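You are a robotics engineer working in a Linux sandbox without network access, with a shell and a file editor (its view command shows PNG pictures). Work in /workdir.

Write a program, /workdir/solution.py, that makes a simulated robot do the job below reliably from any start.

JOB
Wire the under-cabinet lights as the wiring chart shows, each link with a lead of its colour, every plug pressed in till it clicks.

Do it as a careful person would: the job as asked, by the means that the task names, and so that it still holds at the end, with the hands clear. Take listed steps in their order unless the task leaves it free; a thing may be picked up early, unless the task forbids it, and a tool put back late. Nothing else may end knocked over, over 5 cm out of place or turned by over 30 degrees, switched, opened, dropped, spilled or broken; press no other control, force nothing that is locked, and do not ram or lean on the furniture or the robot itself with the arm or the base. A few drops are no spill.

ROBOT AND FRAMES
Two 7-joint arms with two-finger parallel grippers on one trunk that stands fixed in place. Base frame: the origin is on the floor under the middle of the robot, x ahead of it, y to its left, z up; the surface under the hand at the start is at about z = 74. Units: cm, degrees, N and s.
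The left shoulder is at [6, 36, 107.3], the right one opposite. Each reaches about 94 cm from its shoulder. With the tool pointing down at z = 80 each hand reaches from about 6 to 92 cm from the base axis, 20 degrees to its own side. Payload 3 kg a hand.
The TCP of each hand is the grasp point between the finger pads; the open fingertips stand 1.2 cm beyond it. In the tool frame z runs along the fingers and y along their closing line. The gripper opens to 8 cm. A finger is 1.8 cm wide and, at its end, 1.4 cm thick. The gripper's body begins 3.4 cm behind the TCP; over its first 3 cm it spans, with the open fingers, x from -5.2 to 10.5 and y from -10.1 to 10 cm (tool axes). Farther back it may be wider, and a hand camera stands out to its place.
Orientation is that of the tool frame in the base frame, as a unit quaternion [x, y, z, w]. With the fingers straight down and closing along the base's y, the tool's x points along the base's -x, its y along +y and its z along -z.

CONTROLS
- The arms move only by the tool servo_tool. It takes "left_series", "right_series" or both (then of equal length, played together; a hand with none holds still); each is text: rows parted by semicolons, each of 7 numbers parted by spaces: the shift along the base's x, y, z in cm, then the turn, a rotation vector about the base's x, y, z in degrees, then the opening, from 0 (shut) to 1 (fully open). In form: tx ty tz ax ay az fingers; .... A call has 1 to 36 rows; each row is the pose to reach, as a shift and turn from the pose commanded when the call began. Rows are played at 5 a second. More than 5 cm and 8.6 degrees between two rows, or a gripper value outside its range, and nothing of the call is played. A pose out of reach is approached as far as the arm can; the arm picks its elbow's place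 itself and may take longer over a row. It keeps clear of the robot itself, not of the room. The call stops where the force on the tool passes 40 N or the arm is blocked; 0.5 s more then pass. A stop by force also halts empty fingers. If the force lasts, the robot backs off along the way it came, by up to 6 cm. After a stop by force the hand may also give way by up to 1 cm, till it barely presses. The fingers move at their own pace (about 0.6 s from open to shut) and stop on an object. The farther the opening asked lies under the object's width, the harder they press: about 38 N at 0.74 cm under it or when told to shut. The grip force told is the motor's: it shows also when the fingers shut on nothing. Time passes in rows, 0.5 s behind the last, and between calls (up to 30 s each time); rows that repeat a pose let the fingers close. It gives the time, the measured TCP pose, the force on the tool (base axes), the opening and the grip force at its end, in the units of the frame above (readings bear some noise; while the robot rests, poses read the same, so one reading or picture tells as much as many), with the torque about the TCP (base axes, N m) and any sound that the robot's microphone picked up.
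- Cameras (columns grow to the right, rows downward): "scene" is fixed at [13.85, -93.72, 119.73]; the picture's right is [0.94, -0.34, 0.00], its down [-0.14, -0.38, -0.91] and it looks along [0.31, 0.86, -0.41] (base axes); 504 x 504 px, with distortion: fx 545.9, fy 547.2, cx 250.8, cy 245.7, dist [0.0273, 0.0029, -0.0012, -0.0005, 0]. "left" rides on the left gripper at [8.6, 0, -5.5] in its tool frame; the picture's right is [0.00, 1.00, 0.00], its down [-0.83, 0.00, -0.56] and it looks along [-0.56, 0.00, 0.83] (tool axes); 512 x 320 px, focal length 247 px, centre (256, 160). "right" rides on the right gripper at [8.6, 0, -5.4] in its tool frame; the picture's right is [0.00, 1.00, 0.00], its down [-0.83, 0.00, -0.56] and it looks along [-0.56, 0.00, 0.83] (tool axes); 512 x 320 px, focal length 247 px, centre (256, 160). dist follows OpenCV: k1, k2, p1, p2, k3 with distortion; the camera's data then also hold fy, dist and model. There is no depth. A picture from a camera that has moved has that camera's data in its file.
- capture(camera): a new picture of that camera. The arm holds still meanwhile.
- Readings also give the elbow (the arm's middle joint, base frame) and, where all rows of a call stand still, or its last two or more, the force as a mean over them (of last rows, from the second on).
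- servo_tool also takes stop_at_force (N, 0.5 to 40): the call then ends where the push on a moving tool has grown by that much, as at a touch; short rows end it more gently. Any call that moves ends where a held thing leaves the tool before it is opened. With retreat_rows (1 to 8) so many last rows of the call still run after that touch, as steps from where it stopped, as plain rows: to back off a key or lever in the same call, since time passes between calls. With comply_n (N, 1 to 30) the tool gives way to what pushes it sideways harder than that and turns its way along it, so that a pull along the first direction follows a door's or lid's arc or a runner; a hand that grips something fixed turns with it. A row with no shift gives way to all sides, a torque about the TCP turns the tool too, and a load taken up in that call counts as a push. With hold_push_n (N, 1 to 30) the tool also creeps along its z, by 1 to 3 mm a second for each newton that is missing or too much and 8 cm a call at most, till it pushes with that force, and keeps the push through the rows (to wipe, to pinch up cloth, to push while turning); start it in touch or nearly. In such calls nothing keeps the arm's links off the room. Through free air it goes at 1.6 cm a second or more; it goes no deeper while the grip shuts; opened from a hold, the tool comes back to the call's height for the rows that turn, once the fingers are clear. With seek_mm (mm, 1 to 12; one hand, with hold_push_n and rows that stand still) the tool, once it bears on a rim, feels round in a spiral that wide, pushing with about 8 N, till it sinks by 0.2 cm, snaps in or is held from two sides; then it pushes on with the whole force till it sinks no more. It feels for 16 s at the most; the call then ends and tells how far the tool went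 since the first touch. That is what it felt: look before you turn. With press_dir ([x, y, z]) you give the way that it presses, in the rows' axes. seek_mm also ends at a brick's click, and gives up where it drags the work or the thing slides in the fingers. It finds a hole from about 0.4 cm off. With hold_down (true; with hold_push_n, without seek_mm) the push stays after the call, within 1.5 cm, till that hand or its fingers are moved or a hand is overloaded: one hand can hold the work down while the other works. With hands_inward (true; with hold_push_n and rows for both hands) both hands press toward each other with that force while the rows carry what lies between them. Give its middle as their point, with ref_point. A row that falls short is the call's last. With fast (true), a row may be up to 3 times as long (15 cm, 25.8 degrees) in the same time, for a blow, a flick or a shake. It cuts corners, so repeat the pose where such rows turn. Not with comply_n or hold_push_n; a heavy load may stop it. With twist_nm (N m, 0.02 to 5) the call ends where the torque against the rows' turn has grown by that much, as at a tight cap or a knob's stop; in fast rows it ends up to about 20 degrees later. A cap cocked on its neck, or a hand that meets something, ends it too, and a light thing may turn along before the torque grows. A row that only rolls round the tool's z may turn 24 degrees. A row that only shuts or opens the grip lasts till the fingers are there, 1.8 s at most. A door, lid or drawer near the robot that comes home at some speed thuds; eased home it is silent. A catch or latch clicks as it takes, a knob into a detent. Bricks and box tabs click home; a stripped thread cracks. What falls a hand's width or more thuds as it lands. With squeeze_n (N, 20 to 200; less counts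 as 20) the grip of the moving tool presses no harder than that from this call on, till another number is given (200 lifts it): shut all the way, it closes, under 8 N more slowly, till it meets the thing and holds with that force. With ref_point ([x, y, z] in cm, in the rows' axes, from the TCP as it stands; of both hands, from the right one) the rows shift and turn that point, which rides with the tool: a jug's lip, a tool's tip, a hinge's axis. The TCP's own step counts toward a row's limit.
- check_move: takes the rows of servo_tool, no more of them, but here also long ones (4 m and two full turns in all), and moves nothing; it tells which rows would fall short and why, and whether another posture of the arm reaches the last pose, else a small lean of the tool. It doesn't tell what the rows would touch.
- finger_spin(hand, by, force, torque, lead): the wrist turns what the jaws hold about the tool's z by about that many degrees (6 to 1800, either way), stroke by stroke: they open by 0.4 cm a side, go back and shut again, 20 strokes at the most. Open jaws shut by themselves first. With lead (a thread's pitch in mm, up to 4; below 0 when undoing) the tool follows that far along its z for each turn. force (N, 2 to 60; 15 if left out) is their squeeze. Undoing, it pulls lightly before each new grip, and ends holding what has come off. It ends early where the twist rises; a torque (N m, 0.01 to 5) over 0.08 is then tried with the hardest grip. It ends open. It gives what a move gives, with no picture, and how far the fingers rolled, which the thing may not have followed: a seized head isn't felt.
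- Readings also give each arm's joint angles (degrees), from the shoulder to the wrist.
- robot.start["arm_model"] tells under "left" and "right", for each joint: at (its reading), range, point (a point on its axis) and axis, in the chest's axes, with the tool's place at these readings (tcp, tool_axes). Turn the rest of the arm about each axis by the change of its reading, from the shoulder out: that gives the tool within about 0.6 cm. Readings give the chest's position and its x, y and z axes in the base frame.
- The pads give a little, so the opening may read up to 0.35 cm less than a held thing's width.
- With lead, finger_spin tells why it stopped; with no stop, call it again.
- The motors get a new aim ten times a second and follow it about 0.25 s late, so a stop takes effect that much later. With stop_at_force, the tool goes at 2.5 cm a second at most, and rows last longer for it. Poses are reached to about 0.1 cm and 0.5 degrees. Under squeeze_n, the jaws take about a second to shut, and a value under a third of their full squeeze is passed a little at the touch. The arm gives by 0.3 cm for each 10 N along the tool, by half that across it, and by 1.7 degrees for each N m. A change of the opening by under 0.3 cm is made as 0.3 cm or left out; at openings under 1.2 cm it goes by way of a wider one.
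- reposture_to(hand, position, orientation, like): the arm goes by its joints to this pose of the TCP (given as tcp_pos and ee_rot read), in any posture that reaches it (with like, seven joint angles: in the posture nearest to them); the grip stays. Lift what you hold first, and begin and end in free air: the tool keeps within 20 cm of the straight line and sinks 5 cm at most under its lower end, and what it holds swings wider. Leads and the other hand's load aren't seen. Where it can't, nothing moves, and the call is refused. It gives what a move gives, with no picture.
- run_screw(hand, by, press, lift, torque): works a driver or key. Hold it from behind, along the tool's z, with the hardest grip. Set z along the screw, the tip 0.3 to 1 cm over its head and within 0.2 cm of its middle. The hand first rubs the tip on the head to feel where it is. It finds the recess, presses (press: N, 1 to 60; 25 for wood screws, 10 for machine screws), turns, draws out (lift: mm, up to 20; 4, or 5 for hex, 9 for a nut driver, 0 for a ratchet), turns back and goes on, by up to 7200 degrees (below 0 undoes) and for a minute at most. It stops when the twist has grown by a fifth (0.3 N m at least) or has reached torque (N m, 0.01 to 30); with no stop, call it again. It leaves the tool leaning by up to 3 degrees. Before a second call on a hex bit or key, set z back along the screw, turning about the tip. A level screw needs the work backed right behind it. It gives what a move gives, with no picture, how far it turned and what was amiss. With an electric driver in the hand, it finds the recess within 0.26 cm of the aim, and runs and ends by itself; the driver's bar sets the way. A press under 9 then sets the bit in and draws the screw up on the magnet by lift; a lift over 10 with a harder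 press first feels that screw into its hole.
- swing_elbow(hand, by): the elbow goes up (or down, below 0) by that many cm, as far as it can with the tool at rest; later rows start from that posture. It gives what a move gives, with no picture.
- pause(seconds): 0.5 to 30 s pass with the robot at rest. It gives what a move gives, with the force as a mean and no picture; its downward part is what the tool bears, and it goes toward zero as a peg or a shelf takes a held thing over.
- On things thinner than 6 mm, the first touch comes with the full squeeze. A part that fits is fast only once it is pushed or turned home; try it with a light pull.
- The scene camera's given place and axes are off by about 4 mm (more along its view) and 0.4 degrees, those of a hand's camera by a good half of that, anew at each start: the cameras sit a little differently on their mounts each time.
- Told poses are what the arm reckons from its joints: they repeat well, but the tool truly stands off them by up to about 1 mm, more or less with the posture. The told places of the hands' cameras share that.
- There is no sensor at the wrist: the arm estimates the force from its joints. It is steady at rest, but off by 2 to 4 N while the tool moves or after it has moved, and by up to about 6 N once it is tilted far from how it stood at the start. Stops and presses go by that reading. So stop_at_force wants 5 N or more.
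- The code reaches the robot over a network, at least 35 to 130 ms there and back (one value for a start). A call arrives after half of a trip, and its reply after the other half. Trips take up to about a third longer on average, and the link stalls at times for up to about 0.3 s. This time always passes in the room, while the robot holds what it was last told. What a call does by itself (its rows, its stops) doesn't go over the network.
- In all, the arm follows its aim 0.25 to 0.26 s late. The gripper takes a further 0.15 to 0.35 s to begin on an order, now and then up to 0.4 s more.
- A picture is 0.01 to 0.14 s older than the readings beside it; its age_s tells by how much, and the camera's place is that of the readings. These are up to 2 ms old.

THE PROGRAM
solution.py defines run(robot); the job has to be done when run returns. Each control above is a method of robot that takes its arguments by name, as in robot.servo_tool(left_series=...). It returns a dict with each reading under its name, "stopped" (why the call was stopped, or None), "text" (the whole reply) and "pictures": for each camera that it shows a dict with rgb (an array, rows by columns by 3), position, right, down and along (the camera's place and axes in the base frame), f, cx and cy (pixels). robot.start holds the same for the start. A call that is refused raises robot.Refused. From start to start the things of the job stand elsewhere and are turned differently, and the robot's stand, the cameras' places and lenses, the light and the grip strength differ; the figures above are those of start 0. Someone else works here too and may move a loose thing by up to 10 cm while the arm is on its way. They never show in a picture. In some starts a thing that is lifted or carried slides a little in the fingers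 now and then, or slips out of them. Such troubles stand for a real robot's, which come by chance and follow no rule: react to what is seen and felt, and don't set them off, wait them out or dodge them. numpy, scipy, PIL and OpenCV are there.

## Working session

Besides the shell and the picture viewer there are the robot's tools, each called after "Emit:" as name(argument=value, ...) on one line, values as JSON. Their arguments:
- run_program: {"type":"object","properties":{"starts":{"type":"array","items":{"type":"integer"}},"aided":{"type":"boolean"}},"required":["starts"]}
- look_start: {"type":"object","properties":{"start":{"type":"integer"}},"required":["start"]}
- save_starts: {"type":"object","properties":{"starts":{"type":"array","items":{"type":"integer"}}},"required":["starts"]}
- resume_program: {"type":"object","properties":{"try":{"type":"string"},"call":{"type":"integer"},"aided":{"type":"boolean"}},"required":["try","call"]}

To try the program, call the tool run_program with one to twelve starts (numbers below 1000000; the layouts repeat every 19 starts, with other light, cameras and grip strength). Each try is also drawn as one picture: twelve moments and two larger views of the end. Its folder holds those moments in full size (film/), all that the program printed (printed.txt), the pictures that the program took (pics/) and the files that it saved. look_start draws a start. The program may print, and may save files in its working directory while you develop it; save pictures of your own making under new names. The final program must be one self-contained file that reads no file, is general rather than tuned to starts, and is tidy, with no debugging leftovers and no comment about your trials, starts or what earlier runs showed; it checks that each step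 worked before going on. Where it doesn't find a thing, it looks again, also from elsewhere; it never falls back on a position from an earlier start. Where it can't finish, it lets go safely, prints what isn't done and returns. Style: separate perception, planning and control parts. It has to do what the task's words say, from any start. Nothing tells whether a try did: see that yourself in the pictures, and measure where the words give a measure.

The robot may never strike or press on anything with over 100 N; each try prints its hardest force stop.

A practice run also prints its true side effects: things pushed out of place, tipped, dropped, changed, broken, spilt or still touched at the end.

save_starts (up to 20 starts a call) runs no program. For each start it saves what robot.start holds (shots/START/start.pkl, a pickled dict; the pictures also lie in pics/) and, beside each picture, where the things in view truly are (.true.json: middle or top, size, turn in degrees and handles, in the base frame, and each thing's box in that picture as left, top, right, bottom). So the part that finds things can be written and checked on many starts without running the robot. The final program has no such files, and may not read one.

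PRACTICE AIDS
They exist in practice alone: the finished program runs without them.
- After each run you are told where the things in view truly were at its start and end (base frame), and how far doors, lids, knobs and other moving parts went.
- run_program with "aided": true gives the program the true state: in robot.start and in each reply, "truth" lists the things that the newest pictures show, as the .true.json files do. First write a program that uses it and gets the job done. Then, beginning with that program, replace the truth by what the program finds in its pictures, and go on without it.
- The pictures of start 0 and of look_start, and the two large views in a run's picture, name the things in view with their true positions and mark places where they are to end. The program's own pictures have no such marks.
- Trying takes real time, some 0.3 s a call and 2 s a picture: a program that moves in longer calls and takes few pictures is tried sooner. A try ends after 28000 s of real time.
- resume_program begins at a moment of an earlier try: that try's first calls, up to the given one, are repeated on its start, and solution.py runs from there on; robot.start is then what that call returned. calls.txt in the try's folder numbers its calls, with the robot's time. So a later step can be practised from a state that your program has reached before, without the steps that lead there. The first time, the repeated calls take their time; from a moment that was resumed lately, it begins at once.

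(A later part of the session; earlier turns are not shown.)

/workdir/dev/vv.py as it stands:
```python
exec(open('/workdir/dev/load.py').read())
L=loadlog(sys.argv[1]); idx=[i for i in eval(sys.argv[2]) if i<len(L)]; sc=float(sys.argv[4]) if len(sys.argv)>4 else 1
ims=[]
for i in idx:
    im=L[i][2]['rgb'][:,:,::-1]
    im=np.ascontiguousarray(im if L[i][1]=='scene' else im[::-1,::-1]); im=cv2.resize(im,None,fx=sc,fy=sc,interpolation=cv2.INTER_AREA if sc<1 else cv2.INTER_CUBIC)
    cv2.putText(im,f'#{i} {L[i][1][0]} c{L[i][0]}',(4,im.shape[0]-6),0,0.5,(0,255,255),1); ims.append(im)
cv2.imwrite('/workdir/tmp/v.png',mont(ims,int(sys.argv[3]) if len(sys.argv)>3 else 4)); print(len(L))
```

View /workdir/runs/034_start116/film.png

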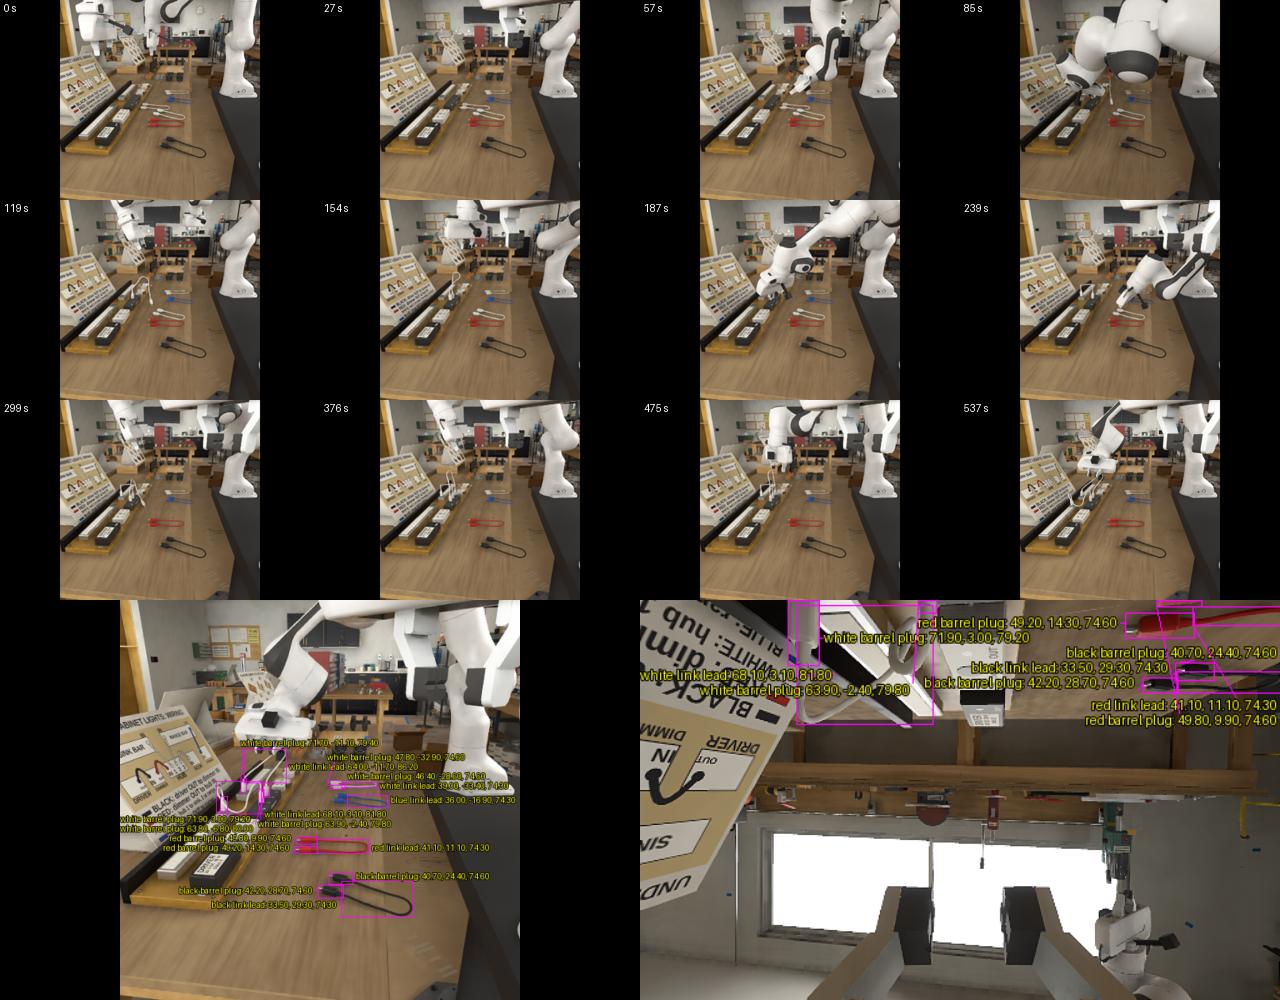

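```bash
cd /workdir && sed -n '/^  185 /,/^  191 /p' runs/034_start118/trace.txt | cut -c1-250;  sed -n '/^  43 /,/^  48 /p' runs/034_start118/trace.txt | cut -c1-250; echo; sed -n '/^  243 /,$p' runs/034_start116/trace.txt | cut -c1-220; python dev/vv.py 034_start116 "[48,49,50,51,52,53,54,55,56,57,58]" 4 0.75
```

```text
  185 servo_tool {'left_series': '3 rows', 'hold_push_n': 25, 'seek_mm': 6, 'press_dir': [0, 0, -1]} t=417/587 [75.95, 3.23, 80.46] w 1.22 F [0.8, -1.7, 1.2] q [2, 57, 27, 85, -84, 23, 76] STOP stopped in row 3 (left hand): it sank and bears again, o
    near [76.8, 3.0, 79.3] yaw 80.0 tilt 2 in tool [-0.05 -0.1   1.45]
seek 0.0 [-0.09  0.15 -2.21] turned 1.3 w 1.22 True True
  186 servo_tool {'left_series': '4 rows'} t=418/591 [75.95, 3.23, 80.47] w 2.24 F [0.6, -2.5, -0.3] q [2, 57, 27, 85, -84, 23, 76] 
    near [76.8, 3.0, 79.3] yaw 80.0 tilt 2 in tool [-0.04 -0.1   1.46]
  187 servo_tool {'left_series': '1 rows'} t=419/593 [76.23, 3.08, 80.22] w 2.24 F [-0.8, -2.5, -1.8] q [1, 58, 28, 84, -82, 22, 73] 
    near [76.8, 3.0, 79.3] yaw 80.0 tilt 2 in tool [0.04 0.03 1.08]
  188 servo_tool {'left_series': '4 rows'} t=421/597 [76.25, 3.17, 80.19] w 1.22 F [-0.3, -0.2, -0.6] q [1, 58, 28, 84, -82, 22, 73] 
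    near [76.9, 3.0, 79.3] yaw 80.0 tilt 1 in tool [-0.05 -0.05  1.11]
  189 servo_tool {'left_series': '28 rows', 'stop_at_force': 34} t=425/610 [76.33, 3.16, 79.97] w 1.26 F [-5.3, 2.7, 1.7] q [2, 59, 26, 84, -83, 22, 74] STOP stopped in row 19 (left hand): the force on the tool passed its limit at 60 N (the readings 
    near [76.9, 3.0, 79.2] yaw 80.0 tilt 0 in tool [-0.04 -0.06  0.97]
regrip [ 0.14  0.11 -0.3 ] 4
  190 servo_tool {'left_series': '4 rows'} t=427/616 [76.33, 3.16, 79.98] w 2.24 F [-1.7, -1.3, -0.2] q [2, 58, 26, 84, -83, 22, 74] 
    near [76.9, 3.0, 79.2] yaw 80.0 tilt 0 in tool [-0.03 -0.06  0.98]
  191 servo_tool {'left_series': '5 rows', 'stop_at_force': 12} t=431/624 [71.16, 4.09, 82.62] w 2.14 F [-0.7, -1.0, -0.4] q [1, 48, 25, 98, -88, 19, 85] 
  43 servo_tool {'left_series': '3 rows', 'hold_push_n': 25, 'seek_mm': 6, 'press_dir': [0, 0, -1]} t=76/105 [68.46, -5.76, 80.4] w 1.26 F [-2.3, -0.8, 1.9] q [3, 58, 34, 99, -2, -3, -44] STOP stopped in row 3 (left hand): it sank and bears again, or
    near [68.9, -6.6, 79.8] yaw 29.0 tilt 1 in tool [-0.32 -0.03  1.08]
seek 0.0 [-0.08 -0.15 -3.01] turned 1.6 w 1.26 True True
  44 servo_tool {'left_series': '4 rows'} t=77/107 [68.46, -5.76, 80.4] w 2.24 F [-1.4, -1.0, 0.1] q [3, 58, 34, 99, -2, -3, -44] 
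    near [68.9, -6.6, 79.8] yaw 29.0 tilt 1 in tool [-0.32 -0.03  1.08]
  45 servo_tool {'left_series': '2 rows'} t=78/108 [68.64, -5.75, 80.93] w 2.24 F [-1.0, -1.3, -0.1] q [4, 56, 32, 99, -2, -2, -42] 
    near [68.9, -6.6, 79.8] yaw 29.0 tilt 1 in tool [ 0.06 -0.2   1.42]
  46 servo_tool {'left_series': '4 rows'} t=80/111 [68.56, -5.85, 81.0] w 1.22 F [-2.2, -2.9, 1.0] q [4, 56, 33, 99, -2, -1, -42] 
    near [68.9, -6.6, 79.9] yaw 30.0 tilt 1 in tool [ 0.07 -0.07  1.37]
  47 servo_tool {'left_series': '29 rows', 'stop_at_force': 34} t=85/118 [68.58, -5.93, 79.91] w 1.29 F [-2.8, -2.5, 0.9] q [4, 58, 33, 98, -2, -3, -43] STOP stopped in row 21 (left hand): the force on the tool passed its limit at 40 N (the readings 
    near [68.9, -6.6, 79.8] yaw 29.0 tilt 0 in tool [-0.49 -0.05  0.57]
regrip [-0.03 -0.19 -1.1 ] 1
  48 servo_tool {'left_series': '4 rows'} t=86/120 [68.57, -5.92, 79.91] w 2.18 F [-1.8, -1.2, 0.1] q [4, 58, 33, 98, -2, -3, -43] 

  243 capture right #56
hover [ 0.09 -0.06 -0.5 ] [0.01 0.02 0.  ] 0.7 -0.08 0.44
truth white barrel plug [63.7, -10.8, 80.3] yaw 89.0 tilt 4 | err [ 0.12  0.02 -0.34] mine az 2 tilt 4
  244 servo_tool {'right_series': '4 rows'} t=495/640 [63.68, -14.31, 82.01] w 2.92 F [0.8, -0.1, 0.4] q [27, 33, -11, 115, 70, 39, -130] 
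    near [63.7, -10.8, 80.3] yaw 89.0 tilt 4 in tool [-1.96  0.18  3.37]
  245 servo_tool {'right_series': '6 rows', 'stop_at_force': 8} t=497/645 [63.76, -11.72, 80.63] w 2.92 F [0.4, -1.0, 0.7] q [28, 36, -9, 112, 71, 37, -130] 
    near [63.7, -10.8, 80.3] yaw 89.0 tilt 4 in tool [-0.58  0.1   0.78]
  246 servo_tool {'right_series': '4 rows'} t=499/650 [63.71, -11.73, 80.65] w 1.24 F [-2.2, -1.2, 0.6] q [28, 36, -9, 112, 71, 38, -130] 
    near [63.8, -10.8, 80.4] yaw 91.0 tilt 3 in tool [-0.63 -0.06  0.73]
  247 servo_tool {'right_series': '5 rows'} t=501/659 [63.67, -11.71, 82.68] w 1.24 F [0.4, -0.5, 0.2] q [28, 33, -10, 114, 69, 38, -128] 
    near [63.8, -10.7, 82.3] yaw 90.0 tilt 4 in tool [-0.62 -0.09  0.89]
  248 servo_tool {'right_series': '24 rows'} t=507/674 [71.6, 2.08, 82.76] w 1.24 F [1.1, 0.3, 1.1] q [36, 48, -9, 88, 64, 30, -91] 
    near [72.0, 3.0, 82.5] yaw 71.0 tilt 1 in tool [-0.68 -0.06  0.78]
  249 capture right #57
    near [72.0, 3.0, 82.5] yaw 71.0 tilt 1 in tool [-0.68 -0.06  0.78]
  250 servo_tool {'right_series': '3 rows', 'hold_push_n': 25, 'seek_mm': 6, 'press_dir': [0, 0, -1]} t=515/696 [71.41, 1.96, 79.51] w 1.23 F [0.1, 0.1, 0.0] q [32, 52, -3, 88, 69, 26, -100] STOP stopped in row 3 (right 
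    near [71.8, 2.9, 79.3] yaw 72.0 tilt 3 in tool [-0.69 -0.05  0.78]
seek 0.0 [-0.19 -0.12 -3.25] turned 2.8 w 1.23 True True
  251 servo_tool {'right_series': '4 rows'} t=517/699 [71.41, 1.97, 79.52] w 2.23 F [-0.1, 0.0, -0.2] q [32, 52, -4, 88, 69, 26, -100] 
    near [71.8, 2.9, 79.3] yaw 72.0 tilt 3 in tool [-0.68 -0.05  0.78]
  252 servo_tool {'right_series': '3 rows'} t=518/701 [71.67, 2.2, 80.29] w 2.23 F [0.7, -0.3, 0.1] q [35, 51, -6, 87, 64, 28, -93] 
    near [71.8, 2.9, 79.3] yaw 72.0 tilt 3 in tool [-0.02  0.13  1.21]
  253 servo_tool {'right_series': '4 rows'} t=520/704 [71.63, 2.25, 80.3] w 1.24 F [-0.2, 0.9, 0.7] q [35, 51, -6, 87, 64, 28, -93] 
    near [71.9, 2.9, 79.3] yaw 71.0 tilt 2 in tool [-0.02 -0.03  1.22]
  254 servo_tool {'right_series': '28 rows', 'stop_at_force': 34} t=524/710 [71.64, 2.33, 80.25] w 1.23 F [-3.2, 0.1, 2.8] q [34, 52, -6, 87, 64, 28, -93] STOP stopped in row 17 (right hand): the force on the tool change
    near [71.9, 3.0, 79.2] yaw 71.0 tilt 1 in tool [-0.   -0.01  1.27]
regrip [-0.01  0.11 -0.11] 5
  255 servo_tool {'right_series': '4 rows'} t=526/712 [71.63, 2.33, 80.25] w 2.23 F [1.0, -0.5, 0.6] q [34, 52, -6, 87, 64, 28, -93] 
    near [71.9, 3.0, 79.2] yaw 71.0 tilt 1 in tool [ 0.   -0.02  1.27]
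  256 servo_tool {'right_series': '5 rows', 'stop_at_force': 12} t=529/718 [69.86, -2.74, 82.89] w 2.23 F [1.6, 0.4, -0.9] q [31, 43, -5, 98, 66, 27, -99] 
  257 servo_tool {'right_series': '8 rows'} t=531/724 [69.58, -1.77, 91.49] w 2.23 F [0.6, 1.4, -6.2] q [32, 33, -7, 102, 64, 32, -95] STOP stopped in row 5 (right hand): the force on the tool passed its limit at 49 N (t
  258 servo_tool {'right_series': '6 rows'} t=532/727 [66.78, -2.73, 91.2] w 2.23 F [4.6, 1.8, -6.7] q [29, 29, -3, 108, 73, 31, -106] STOP stopped in row 3 (right hand): the force on the tool passed its limit at 49 N (t
  259 servo_tool {'right_series': '8 rows'} t=534/731 [64.66, -3.41, 90.7] w 2.23 F [6.7, 2.7, -6.6] q [26, 27, -1, 112, 79, 33, -115] STOP stopped in row 3 (right hand): the force on the tool passed its limit at 58 N (t
SETBACK the right hand cannot rise
  260 capture scene #58
  261 servo_tool {'right_series': '6 rows'} t=535/734 [64.92, -2.44, 92.5] w 2.23 F [6.7, 2.6, -9.3] q [24, 26, 1, 111, 82, 37, -119] STOP stopped in row 3 (right hand): the force on the tool passed its limit at 60 N (th
  262 servo_tool {'right_series': '6 rows'} t=536/736 [63.51, -2.95, 92.57] w 2.23 F [9.3, 3.8, -10.1] q [22, 25, 1, 114, 86, 42, -126] STOP stopped in row 2 (right hand): the force on the tool passed its limit at 56 N (
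  263 servo_tool {'right_series': '8 rows'} t=537/739 [62.02, -3.41, 92.51] w 2.23 F [12.1, 6.1, -11.1] q [20, 24, 2, 116, 89, 46, -133] STOP stopped in row 2 (right hand): the force on the tool passed its limit at 62 N 
59
```

View /workdir/tmp/v.png

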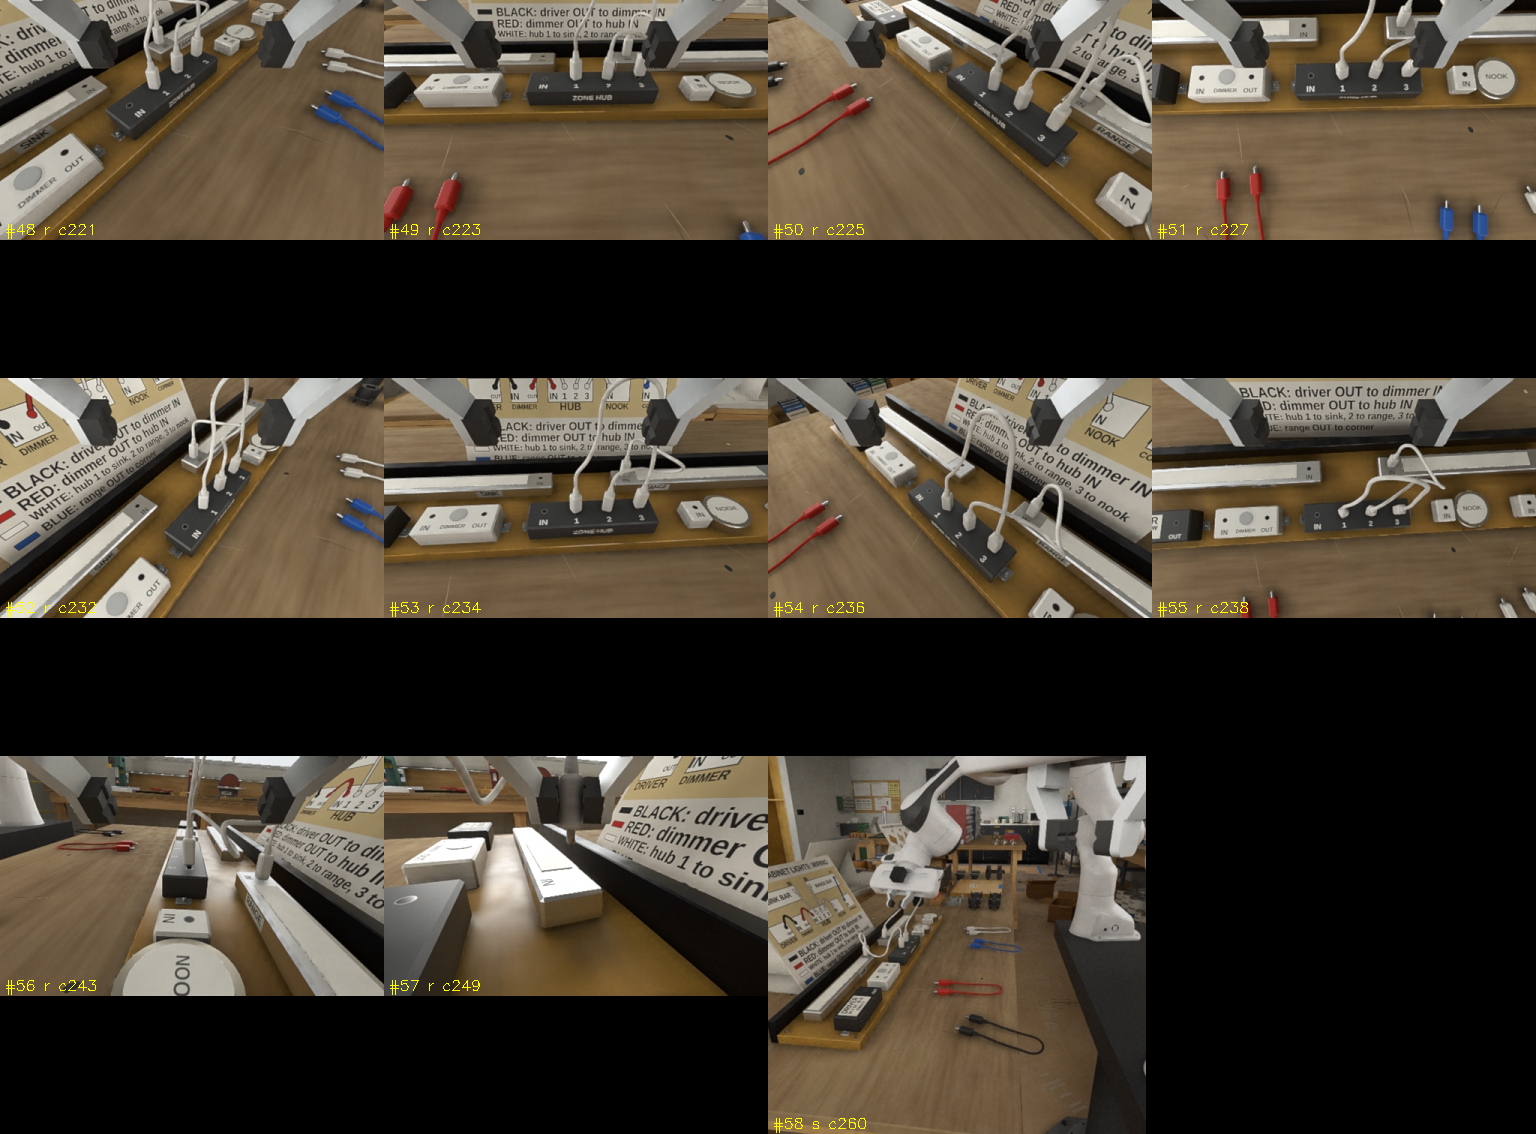

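```bash
cd /workdir && ls && wc -l dev/p*.py && cat dev/build.py && cat dev/p3_control.py
```

```text
dev
pics
runs
shots
solution.py
start0
tmp
  243 dev/p0_model.py
  418 dev/p1_percept.py
  465 dev/p2_plan.py
  116 dev/p3_control.py
  455 dev/p4_job.py
 1697 total
import sys,glob
s=''.join(open(f).read() for f in sorted(glob.glob('/workdir/dev/p[0-9]_*.py')))
if 'final' not in sys.argv:
    s+='\n'+open('/workdir/dev/rec.py').read()+open('/workdir/dev/hook.py').read()
    for a in sys.argv[1:]: s+='\n'+(open(a).read() if a.endswith('.py') else a)+'\n'
open('/workdir/solution.py','w').write(s); compile(s,'solution.py','exec'); print(len(s.split('\n')),'lines')

# ======================================================================================================
# Control
# ======================================================================================================

class Setback(Exception):
    """A step did not work out."""


class Refusal(Setback):
    """The robot refused a call; nothing moved."""


class Rig:
    """The robot's controls, in terms of poses, with its newest readings."""

    def __init__(self, robot):
        self.robot, self.readings = robot, dict(robot.start)
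        self.mounts = {hand: np.zeros(6) for hand in HANDS}
        self.opening = {hand: FULL_WIDTH for hand in HANDS}
        self.sounds = []
        chest = make_pose(self.readings["chest position"], np.array(self.readings["chest axes"]).T)
        self.arms = {hand: Arm(robot.start["arm_model"][hand], chest, SIDE[hand]) for hand in HANDS}

    def call(self, control, **arguments):
        try:
            reply = getattr(self.robot, control)(**arguments)
        except self.robot.Refused as refusal:
            raise Refusal(f"{control} was refused: {refusal}") from None
        self.readings.update(reply)
        self.sounds += [sound for line in reply["text"].splitlines() if line.startswith("heard")
                        for sound in re.findall("snap|pop", line)]
        return reply

    def pose(self, hand):
        return make_pose(self.readings[hand + "_tcp_pos"],
                         Rotation.from_quat(self.readings[hand + "_ee_rot"]).as_matrix())

    def joints(self, hand):
        return self.readings[hand + "_joint angles"]

    def width(self, hand):
        return self.readings[hand + "_gripper_width"]

    def holds_plug(self, hand):
        return self.opening[hand] == 0 and 1.0 < self.width(hand) < 1.9

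    def view(self, hand):
        picture = self.call("capture", camera=hand)["pictures"][hand]
        return View(picture, hand, self.pose(hand), self.width(hand), self.mounts[hand])

    def series(self, hand, poses):
        """The rows that lead the hand through poses, as an argument of servo_tool."""
        start, poses = self.pose(hand), np.array(poses)
        rows = np.c_[poses[:, :3, 3] - start[:3, 3], rotation_vector(poses[:, :3, :3] @ start[:3, :3].T),
                     np.full(len(poses), self.opening[hand] / FULL_WIDTH)]
        return {hand + "_series": ";".join(" ".join(f"{value:.3f}" for value in row) for row in rows)}

    def in_reach(self, hand, poses):
        """Whether the arm can follow a path from where it stands."""
        poses = subdivide([self.pose(hand), *poses], 40.0, 50.0)
        return "every row is in reach" in self.call("check_move", **self.series(hand, poses))["text"]

    def follow(self, hand, poses, step=4.0, angle=7.5, **options):
        """Move through poses. Gives why the move was stopped, or None."""
        rows = subdivide([self.pose(hand), *poses], step, angle)
        while rows:
            turned = pose_gap(self.pose(hand), np.array(rows[:36]))[1]
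            count = max(1, int(np.argmax(np.r_[turned, 180] > 150)))
            part, rows = subdivide([self.pose(hand), rows[0]], 4.8, 8.3) + rows[1:count], rows[count:]
            part, rows = part[:36], part[36:] + rows
            stopped = self.call("servo_tool", **self.series(hand, part), **options)["stopped"]
            if stopped:
                return stopped
        return None

    def go(self, hand, poses, **options):
        """Move through poses, which must succeed. A move that begins under load ends short, and is then completed."""
        for rest, within in ((poses, 0.25), (poses[-1:], 0.6)):
            stopped = self.follow(hand, rest, **options)
            distance, angle = pose_gap(self.pose(hand), poses[-1])
            if not stopped and distance < within and angle < 3.0:
                return
            if stopped or distance > 3.0:
                break
        raise Setback(f"the {hand} hand did not arrive: {stopped or 'it fell short'}")

    def stay(self, hand, rows, **options):
        return self.call("servo_tool", **self.series(hand, [self.pose(hand)] * rows), **options)["stopped"]

    def seek(self, hand, force):
        """Feel downward for a hole and press into it. Tells whether the tool sank in."""
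        felt = self.stay(hand, 3, hold_push_n=force, seek_mm=6, press_dir=[0, 0, -1]) or ""
        went = re.search(r"first touch: \[[^]]*, (\S+)\]", self.readings["text"])
        return "sank" in felt or bool(went) and float(went[1]) < -0.25

    def set_fingers(self, hand, width):
        self.opening[hand] = width
        self.stay(hand, 4)

    def reposture(self, hand, pose, joints, halvings=2):
        """Go by the joints from one high pose to another; a way that is refused is tried in halves."""
        try:
            self.call("reposture_to", hand=hand, position=pose[:3, 3].tolist(),
                      orientation=Rotation.from_matrix(pose[:3, :3]).as_quat().tolist(), like=list(map(float, joints)))
        except Refusal:
            if not halvings:
                raise
            middle = (np.array(self.joints(hand)) + joints) / 2
            rotation = self.arms[hand].forward(middle[None])[0][0, :3, :3]
            via = gate_over(make_pose((self.pose(hand)[:3, 3] + pose[:3, 3]) / 2 + 4 * UP, rotation))
            self.reposture(hand, via, middle, halvings - 1)
            self.reposture(hand, pose, joints, halvings - 1)
        if pose_gap(self.pose(hand), pose)[0] > 1.5:
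            raise Setback(f"the {hand} arm did not reach its new posture")
```

```bash
cd /workdir && sed -n 1,420p dev/p4_job.py
```

```text
# ======================================================================================================
# The job
# ======================================================================================================

def note(*words):
    pass


class Wiring:
    """Finds the board and the leads, and plugs one lead after the other in."""

    STEPS, PATIENCE = 60, 12        # at most so many steps in all, and so many in vain for one plug

    def __init__(self, robot):
        self.rig = Rig(robot)
        self.planner = Planner(self.rig.arms)
        self.board = None
        self.loose = []             # plugs last seen lying on the table
        self.survey_due = False     # whether they may have been moved since
        self.seated = {}            # socket -> plug
        self.failures = dict.fromkeys(COLOURS, 0)       # steps since a plug of each colour last went in
        self.parked = set()
        self.inspection_due = False

    # ------------------------------------------------------------------------------------ getting about

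    def obstacles(self, without=(), cords=()):
        def kept(plug):
            return all(plug.gap(other) > 1.2 for other in without)

        pairs = [(self.seated[a], self.seated[b]) for _, a, b in LINKS if {a, b} <= set(self.seated)]
        loose = list(filter(kept, self.loose))
        return Obstacles(self.board, filter(kept, self.seated.values()), loose,
                         [cord_between(*pair) for pair in pairs + pair_up(loose)] + list(cords))

    def rise(self, hand):
        """Up to where the arm may swing freely; where the straight way is barred, toward the hand's own side."""
        for share in (0.0, 0.4, 0.8):
            pose = self.rig.pose(hand)
            pose[:2, 3] += share * ([48.0, 15.0 * SIDE[hand]] - pose[:2, 3])
            if pose[2, 3] < GATE_Z - 3:
                self.rig.follow(hand, [at_height(pose, max(pose[2, 3], LOOSE_CARRY_Z)), gate_over(pose)])
            if self.rig.pose(hand)[2, 3] > LOOSE_CARRY_Z - 1:
                return
        raise Setback(f"the {hand} hand cannot rise")

    def park(self, hand):
        if hand not in self.parked:
            self.rise(hand)
            place = make_pose([32.0, 62.0 * SIDE[hand], GATE_Z + 6], turn("z", 45 * SIDE[hand]) @ DOWN)
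            self.rig.reposture(hand, place, [-45.0, -25.0, 0.0, 140.0, 0.0, 60.0, 0.0])
            self.parked.add(hand)

    def enter(self, entry, path, obstacles):
        """Bring a hand to its gate, with the other one out of the way. Tells whether it can follow a path from there."""
        rig, hand = self.rig, entry.hand
        self.park(HANDS[1 - HANDS.index(hand)])
        self.rise(hand)
        self.parked.discard(hand)
        try:
            rig.reposture(hand, entry.gate, entry.joints, halvings=1)
        except Setback:
            return False
        rig.opening[hand] = FULL_WIDTH
        return self.planner.can_follow(hand, rig.joints(hand), [entry.gate, *path], obstacles) and rig.in_reach(hand, path)

    def look(self, poses, hands=HANDS):
        """Pictures from those of the viewpoints that are in reach."""
        obstacles, views = self.obstacles(), []
        for entry in self.planner.tours(sorted(hands, key=self.parked.__contains__), poses, obstacles):
            if self.enter(entry, poses, obstacles):
                for pose in poses:
                    self.rig.go(entry.hand, [pose])
                    views.append(self.rig.view(entry.hand))
                return views
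        half = len(poses) // 2
        return self.look(poses[:half], hands) + self.look(poses[half:], hands) if half else []

    # ------------------------------------------------------------------------------------ finding things

    def locate_board(self):
        """Find the board, fit it to its sockets with both hands' cameras, and note the leads before it."""
        overviews = []
        for attempt, y in enumerate((0.0, -20.0, 20.0, -8.0, 8.0)):
            self.park("left")
            self.rise("right")
            self.parked.discard("right")
            self.rig.reposture("right", make_pose([42.0, y, GATE_Z], turn("y", -10) @ DOWN), [35, 10, 0, 125, 0, 60, 35])
            overviews.append(self.rig.view("right"))
            self.board = find_board(overviews)
            if self.board:
                self.planner.variety = 0.5 * attempt
                views = [view for hand in HANDS[::-1] for view in
                         self.look(self.socket_viewpoints(SIDE[hand]) + self.table_viewpoints(SIDE[hand]), [hand])]
                self.board = refine_board(self.board, views, self.rig.mounts)
            if self.board:
                return self.note_loose(views)
        raise Setback("the board and its sockets are not to be seen")

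    def socket_viewpoints(self, side):
        middle, end = (4.0, 15.0) if side > 0 else (-14.0, -27.0)
        at, nearer = self.board.point, self.planner.chance(1)[0]
        return [viewpoint(at((7, middle, 4)), -35 * side, 60 + 5 * nearer, 22 - nearer),
                viewpoint(at((8, middle + 4 * side, 4)), 0, 80, 23 - nearer),
                viewpoint(at((7, end, 4)), 35 * side, 62 + 5 * nearer, 21 - nearer)]

    def table_viewpoints(self, side):
        shift = self.planner.chance(2) * [3, -4]
        return [viewpoint(self.board.point((-14 + shift[0], (y + shift[1]) * side, 0)), 0, elevation, 34)
                for y, elevation in ((33, 82), (11, 70))]

    def board_viewpoints(self, side):
        return [viewpoint(self.board.point((5, y * side, 5)), azimuth * side, elevation, 27)
                for y, azimuth, elevation in ((27, 25, 42), (20, -25, 50), (3, 20, 38))]

    def note_loose(self, views, around=None):
        """Note the plugs that lie on the worktop, or on the part of it around a place."""
        low, high = to_outer(self.board.pose, standing_box(WORKTOP))
        if around is not None:
            low, high = np.maximum(low, around - 11), np.minimum(high, around + 11)
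        if (high - low)[:2].min() > 2:
            found = [plug for colour in COLOURS for plug in find_plugs(views, self.board, colour, low, high, True)]
            self.loose = distinct([plug for plug in found if plug.score > 0.68]
                                  + [plug for plug in self.loose if box_distance(plug.centre, low, high) > 0])
        note("loose", [(p.colour, p.centre[:2].round(1).tolist(), round(float(p.score), 2)) for p in self.loose])

    def survey(self):
        views = [view for side in (-1, 1) for view in self.look(self.table_viewpoints(side))]
        self.note_loose(views)
        self.survey_due = False
        return views

    def free_plugs(self, views, colour, low, high):
        """The plugs of a colour within a box, in any pose, that are not in a socket."""
        obstacles = self.obstacles()

        def free(plug):
            return obstacles.distance(plug.centre[None], obstacles.boxes)[0] > 0.15 and all(
                np.linalg.norm((plug.centre - other.centre) / [1.3, 1.3, 4.0]) > 1 for other in self.seated.values())

        low = np.r_[low[:2], self.board.place[2] + 0.4]
        plugs = [plug for plug in find_plugs(views, self.board, colour, low, high, False) if plug.score > 0.62 and free(plug)]
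        plugs = distinct([refine_plug(views, self.board, plug, False) for plug in plugs[:8]])
        note("free", [(to_inner(self.board.pose, [p.centre])[0].round(1).tolist(), p.axis.round(2).tolist(), round(p.roll), round(p.score, 2)) for p in plugs if p.score > 0.5])
        return [plug for plug in plugs if credit(plug) > 0.67 and free(plug)]

    def look_around(self, colour, target, lift):
        """The free plugs of a colour around a place, and the pictures that show them."""
        bearing, views = self.planner.jitter(10), []
        for angles in (((-50, 52), (0, 45), (50, 52), (0, 80)), ((-75, 68), (0, 92), (75, 68), (0, 110))):
            if len(views) < 3:
                views += self.look([viewpoint(target, azimuth + bearing, elevation, 18 + elevation / 10 + lift)
                                    for azimuth, elevation in angles])
        if len(views) < 2:
            return [], views
        self.note_loose(views, target)
        return self.free_plugs(views, colour, target - [14, 16, 0], target + [14, 16, 8]), views

    def leads_unplugged(self, colour):
        return sum(link[0] == colour and not self.taken(link) for link in LINKS)

    def resting_leads(self, colour):
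        """The loose leads of a colour, each with the number of others that lie on it."""
        leads = pair_up(self.loose)
        return [(lead, sum(covers(other, lead) for other in leads)) for lead in leads if lead[0].colour == colour]

    def find_tethered(self, colour, socket):
        """The free plug of the lead whose other plug sits in this socket, or None, and pictures that show it."""
        seated, alone = self.seated[socket], not self.leads_unplugged(colour)
        for offset, lift in (((-6.0, 0.0, -2.5), 0.0), ((2.0, 0.0, 0.0), 4.0)):
            plugs, views = self.look_around(colour, self.board.point(np.add(SOCKETS[socket], offset)), lift)
            for plug in sorted(plugs, key=credit, reverse=True):
                if alone and plug.gap(seated) < CORD_LENGTH or hangs_on(views, self.board, plug, seated):
                    return plug, views
        return None, []

    def find_stray(self, colour, views, known):
        """Up to two plugs of a lead that does not lie as leads at rest do, and pictures that show them."""
        def stray(plugs):
            return [plug for plug in plugs if all(plug.gap(other) > 1.2 for other in known)]

        views = views + [view for side in (-1, 1) for view in self.look(self.board_viewpoints(side))]
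        low, high = to_outer(self.board.pose, [(WORKTOP[0], WORKTOP[2], 0), (CHART_FOOT + 3, WORKTOP[3], 10)])
        lying = [plug for plug in self.loose if plug.colour == colour]
        for guess in distinct(stray(self.free_plugs(views, colour, low, high) + lying))[:4]:
            plugs, views = self.look_around(colour, guess.centre, 4.0 * (guess.centre[0] > self.board.place[0]))
            if stray(plugs):
                return sorted(stray(plugs), key=guess.gap)[:2], views
        return [], []

    def find_loose(self, colour, socket):
        """Plugs of an unplugged lead, each facing the way its cord bends, and pictures of them. A stray comes first."""
        random = self.planner.random.random
        views = self.survey() if self.survey_due or not self.resting_leads(colour) else []
        leads = self.resting_leads(colour)
        doubted = views and self.planner.variety * random() > 0.8
        if not leads or doubted or views and len(leads) < self.leads_unplugged(colour) and random() < 0.7:
            plugs, views = self.find_stray(colour, views, [] if doubted else [plug for lead, _ in leads for plug in lead])
            cords = [trace_cord(views, self.board, plug) for plug in plugs]
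            if plugs:
                return [plug.facing(cord[15] - cord[4]) for plug, cord in zip(plugs, cords)], views
        if not leads:
            raise Setback(f"no loose {colour} lead is to be seen")
        costs = [np.linalg.norm((lead[0].centre + lead[1].centre) / 2 - self.board.socket(socket)) / 30 + 2 * covered
                 for lead, covered in leads]
        (one, other), _ = leads[np.argmin(costs + 2 * self.planner.chance(len(leads)))]
        return [one.facing(other.centre - one.centre), other.facing(one.centre - other.centre)], []

    def inspect(self):
        """Look at the sockets, and forget the plugs that are not in them."""
        views = [view for side in (-1, 1) for view in self.look(self.board_viewpoints(side))]
        self.inspection_due = False
        self.seated = {socket: plug for socket, plug in self.seated.items() if not is_missing(views, self.board, plug)}
        note("inspect", len(views), list(self.seated))

    # ------------------------------------------------------------------------------------ handling a plug

    def approach(self, transfers):
        """Bring a hand over its plug, in the best way that the arm can follow. Gives that way, or None."""
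        obstacles = self.obstacles()
        for transfer in cheapest_first(transfers)[:8]:
            if self.enter(transfer.entry, [transfer.hover, transfer.frame @ transfer.grip, *transfer.carry], obstacles):
                note("transfer", transfer.entry.hand, round(transfer.entry.cost, 2), "slant", round(np.degrees(np.arctan2(-transfer.grip[0, 2], transfer.grip[2, 2]))), "offset", transfer.grip[0, 3], "droll", round(float(np.degrees(np.arccos(np.clip(transfer.frame[:3, 1] @ transfer.plug.frame()[:3, 1], -1, 1))))), "grasp z", transfer.hover[:3, 2].round(2), "end z", transfer.carry[-1][:3, 2].round(2), len(transfers), "goal y", transfer.goal.frame()[:3, 1].round(2))
                self.rig.go(transfer.entry.hand, [transfer.hover])
                return transfer
        return None

    def aim(self, transfer, views):
        """The plug's frame after a last look from the hand that is to take it."""
        plug, newest = transfer.plug, self.rig.view(transfer.entry.hand)
        seen = refine_plug(views + [newest], self.board, plug, plug.lying)
        score, seen_from = plug_scores([newest], self.board, seen.colour, seen.centre, seen.axis)
        note("hover", seen.centre - plug.centre, seen.axis - plug.axis, round(seen.score, 2), round(float(score), 2), round(float(seen_from), 2))
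        note_truth(seen)
        if score < 0.45 and (seen_from > 0.6 or not views):
            raise Setback("the plug is no longer where it was")
        closing = unit(transfer.frame[:3, 1] - seen.axis * (transfer.frame[:3, 1] @ seen.axis))
        return make_pose(seen.at(0), np.c_[np.cross(closing, seen.axis), closing, seen.axis])

    def grasp(self, hand, frame, grip):
        """Shut the fingers on what lies in this frame."""
        rig, tool = self.rig, frame @ grip
        rig.opening[hand] = APPROACH_WIDTH
        rig.go(hand, [backed_off(frame, tool, distance) for distance in (6.0, 3.0)], step=2.0)
        rig.follow(hand, [tool], step=0.5, stop_at_force=8)
        if pose_gap(rig.pose(hand), tool)[0] > 0.6:
            raise Setback("something is in the fingers' way")
        rig.set_fingers(hand, 0.0)

    def check_hold(self, hand):
        if not self.rig.holds_plug(hand):
            raise Setback("the fingers hold no plug")

    def find_socket(self, hand, grip, force):
        """Feel for the socket under the held plug, and push the plug into it with a force."""
        rig, over, snaps = self.rig, self.rig.pose(hand), self.rig.sounds.count("snap")
        for offset in (0.0, -0.7, 0.7):
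            if offset:
                rig.go(hand, [at_height(rig.pose(hand), over[2, 3]), toward_plug(over, grip, offset)], step=1.0)
            sank = rig.seek(hand, force)
            note("seek", offset, (rig.pose(hand)[:3, 3] - over[:3, 3]).round(2), "turned", pose_gap(rig.pose(hand), over)[1].round(1), "w", rig.width(hand), sank, rig.sounds.count("snap") > snaps)
            if sank or rig.sounds.count("snap") > snaps:
                return
            self.check_hold(hand)
        raise Setback("the plug does not find its socket")

    def push_anew(self, hand, pose):
        """Grip a plug that stands in its socket anew, which frees it of side loads, and push it down."""
        self.rig.set_fingers(hand, RELEASE_WIDTH)
        self.rig.follow(hand, [pose], step=0.4, angle=2.0)
        self.rig.set_fingers(hand, 0.0)
        if self.rig.holds_plug(hand):
            self.rig.follow(hand, [shifted(pose, -3.4 * UP)], step=0.12, stop_at_force=34)
        note("regrip", (self.rig.pose(hand)[:3, 3] - pose[:3, 3]).round(2), self.rig.sounds.count("snap"))

    def press_home(self, hand, grip):
        """Press the held plug in till it clicks, and then once more, since the click comes just short of home."""
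        rig, over, snaps = self.rig, self.rig.pose(hand), self.rig.sounds.count("snap")
        self.find_socket(hand, grip, 25)
        for deeper in (0.15, 0.35, 0.0):
            if rig.sounds.count("snap") == snaps:
                self.check_hold(hand)
                self.push_anew(hand, shifted(toward_plug(over, grip, deeper), -(OVER_SOCKET + 0.25) * UP))
        if rig.sounds.count("snap") == snaps:
            raise Setback("the plug does not go home")
        self.push_anew(hand, shifted(toward_plug(over, grip, 0.15), -(OVER_SOCKET + 0.6) * UP))

    def put_back(self, hand, way):
        """Carry a held plug back along the way that it came."""
        way = subdivide([way[0], *way], 1.0, 6.0)
        distance, angle = pose_gap(self.rig.pose(hand), np.array(way))
        back = way[np.argmin(distance + angle / 10)::-1]
        if len(back) < 3 or not self.rig.follow(hand, back[:-2], step=2.5):
            self.rig.follow(hand, back[-2:], step=0.5, stop_at_force=8)

    def let_go(self, hand, grip):
        rig = self.rig
        rig.set_fingers(hand, max(RELEASE_WIDTH, rig.width(hand) + 0.6))
        pose = rig.pose(hand)
        frame = pose @ np.linalg.inv(grip)
        rig.follow(hand, [backed_off(frame, pose, 2.0), backed_off(frame, pose, 6.0)], step=1.5, stop_at_force=12)
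        self.rise(hand)

    def plug_in(self, transfer, frame, socket=None):
        """Take the plug in this frame to a socket and press it in. If that fails, it is put back. The hand ends clear.

        Where no socket is named, the plug is only stood in the mouth of the one that it comes to.
        """
        rig, hand, way = self.rig, transfer.entry.hand, []
        try:
            self.grasp(hand, frame, transfer.grip)
            self.check_hold(hand)
            way = [rig.pose(hand), shifted(rig.pose(hand), 2.0 * UP), *transfer.carry[1:]]
            rig.go(hand, way[1:2], step=0.4)
            self.check_hold(hand)
            self.loose = [plug for plug in self.loose if plug.gap(transfer.plug) > 1.2]
            self.seated.pop(socket, None)
            rig.go(hand, way[2:], step=2.5)
            self.check_hold(hand)
            dev_view(self.rig, hand)
            if socket:
                self.press_home(hand, transfer.grip)
                self.seated[socket] = transfer.goal
            else:
                self.find_socket(hand, transfer.grip, 9)
        except Setback:
            if way and rig.holds_plug(hand):
                self.put_back(hand, way)
            raise
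        finally:
            self.let_go(hand, transfer.grip)

    # ------------------------------------------------------------------------------------ mending a bad lie

    def lay_out(self, plug):
        """Lift a loose lead by its cord and draw it out in free room before the board."""
        self.survey_due = True
        _, views = self.look_around(plug.colour, plug.at(RELIEF_END + 4) * [1, 1, 0] + plug.centre[2] * UP, 3.0)
        cord = trace_cord(views, self.board, plug)
        note("LAY OUT", to_inner(self.board.pose, cord[::4]).round(1).tolist())
        own = [other for other in self.loose if other.colour == plug.colour and other.gap(plug) < 8]
        obstacles = self.obstacles(own)
        transfer = self.approach(self.planner.lay_downs(plug, cord, obstacles))
        if not transfer:
            raise Setback("no way is found to take the lead")
        hand = transfer.entry.hand
        try:
            self.grasp(hand, shifted(transfer.frame, -0.4 * UP), transfer.grip)
            self.rig.go(hand, transfer.carry, step=2.0)
        finally:
            self.let_go(hand, transfer.grip)

    def reseat(self, socket, free):
        """Pull a lead's only seated plug, lift the lead and plug it in again, so that its free plug lands anew."""
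        seated, self.inspection_due = self.seated[socket], True
        if free:
            seated = seated.facing(unit((free.centre - seated.centre) * [1, 1, 0]) + 0.5 * seated.frame()[:3, 1])
        free = free or Plug(seated.colour, seated.centre + 7 * seated.frame()[:3, 1] - 4 * UP, seated.axis)
        note("RESEAT", seated.frame()[:3, 1].round(2))
        transfer = self.approach(self.planner.transfers(
            seated, socket, self.obstacles([seated, free], [tether(seated, free)[4:]]), self.obstacles([seated, free]), False))
        if not transfer:
            raise Setback("no way is found to take the lead")
        self.plug_in(transfer, transfer.frame, socket)
        self.loose = [plug for plug in self.loose if plug.gap(free) > 1.2]

    # ------------------------------------------------------------------------------------ the links

    def taken(self, link):
        return [socket for socket in link[1:] if socket in self.seated]

    def open_links(self):
        return [link for link in LINKS if len(self.taken(link)) < 2]

    def begin_link(self, colour, socket):
        """Bring a plug of an unplugged lead into a socket, or else lay that lead out where this can be done."""
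        plugs, views = self.find_loose(colour, socket)
        transfer = self.failures[colour] % 4 != 3 and self.approach(
            [transfer for plug in plugs for transfer in
             self.planner.transfers(plug, socket, self.obstacles([plug]), self.obstacles(plugs), False)])
        if transfer:
            self.plug_in(transfer, self.aim(transfer, views), socket)
            self.loose = [plug for plug in self.loose if all(plug.gap(taken) > 1.2 for taken in plugs)]
        else:
            self.lay_out(plugs[0])

    def finish_link(self, colour, taken, empty, rests):
        """Bring the free plug of a half-done link into its socket, if need be by way of a rest, or let it land anew."""
        def approach(sockets):
            at_plug, at_socket = self.obstacles([plug], [tether(self.seated[taken], plug)]), self.obstacles([plug])
            return self.approach([transfer for socket in sockets if socket not in self.seated
                                  for transfer in self.planner.transfers(plug, socket, at_plug, at_socket, True)])

        plug, views = self.find_tethered(colour, taken)
        plug and note_truth(plug)
        if plug and self.failures[colour] % 4 != 3:
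            transfer = approach([empty])
            if transfer:
                return self.plug_in(transfer, self.aim(transfer, views), empty)
            transfer = approach(rests)
            if transfer:
                note("REST")
                self.plug_in(transfer, self.aim(transfer, views))
                return self.finish_link(colour, taken, empty, ())
        self.reseat(taken, plug)

    def next_link(self):
        """The link to work on. A half-done one comes first, so that the plugs of like leads are not mixed up."""
        def urgency(link):
            covered = min((covered for _, covered in self.resting_leads(link[0])), default=1)
            return 2 * self.failures[link[0]] // self.PATIENCE, not self.taken(link), covered

        return min((link for link in self.open_links() if self.failures[link[0]] < self.PATIENCE), key=urgency, default=None)

    def advance(self, link):
        """Do the next step of a link. Each failure varies the next plan more."""
        colour, taken, before, pops = link[0], self.taken(link), len(self.seated), self.rig.sounds.count("pop")
        self.planner.variety = min(0.4 * self.failures[colour], 2.0)
        note("=====", link, self.failures[colour])
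```

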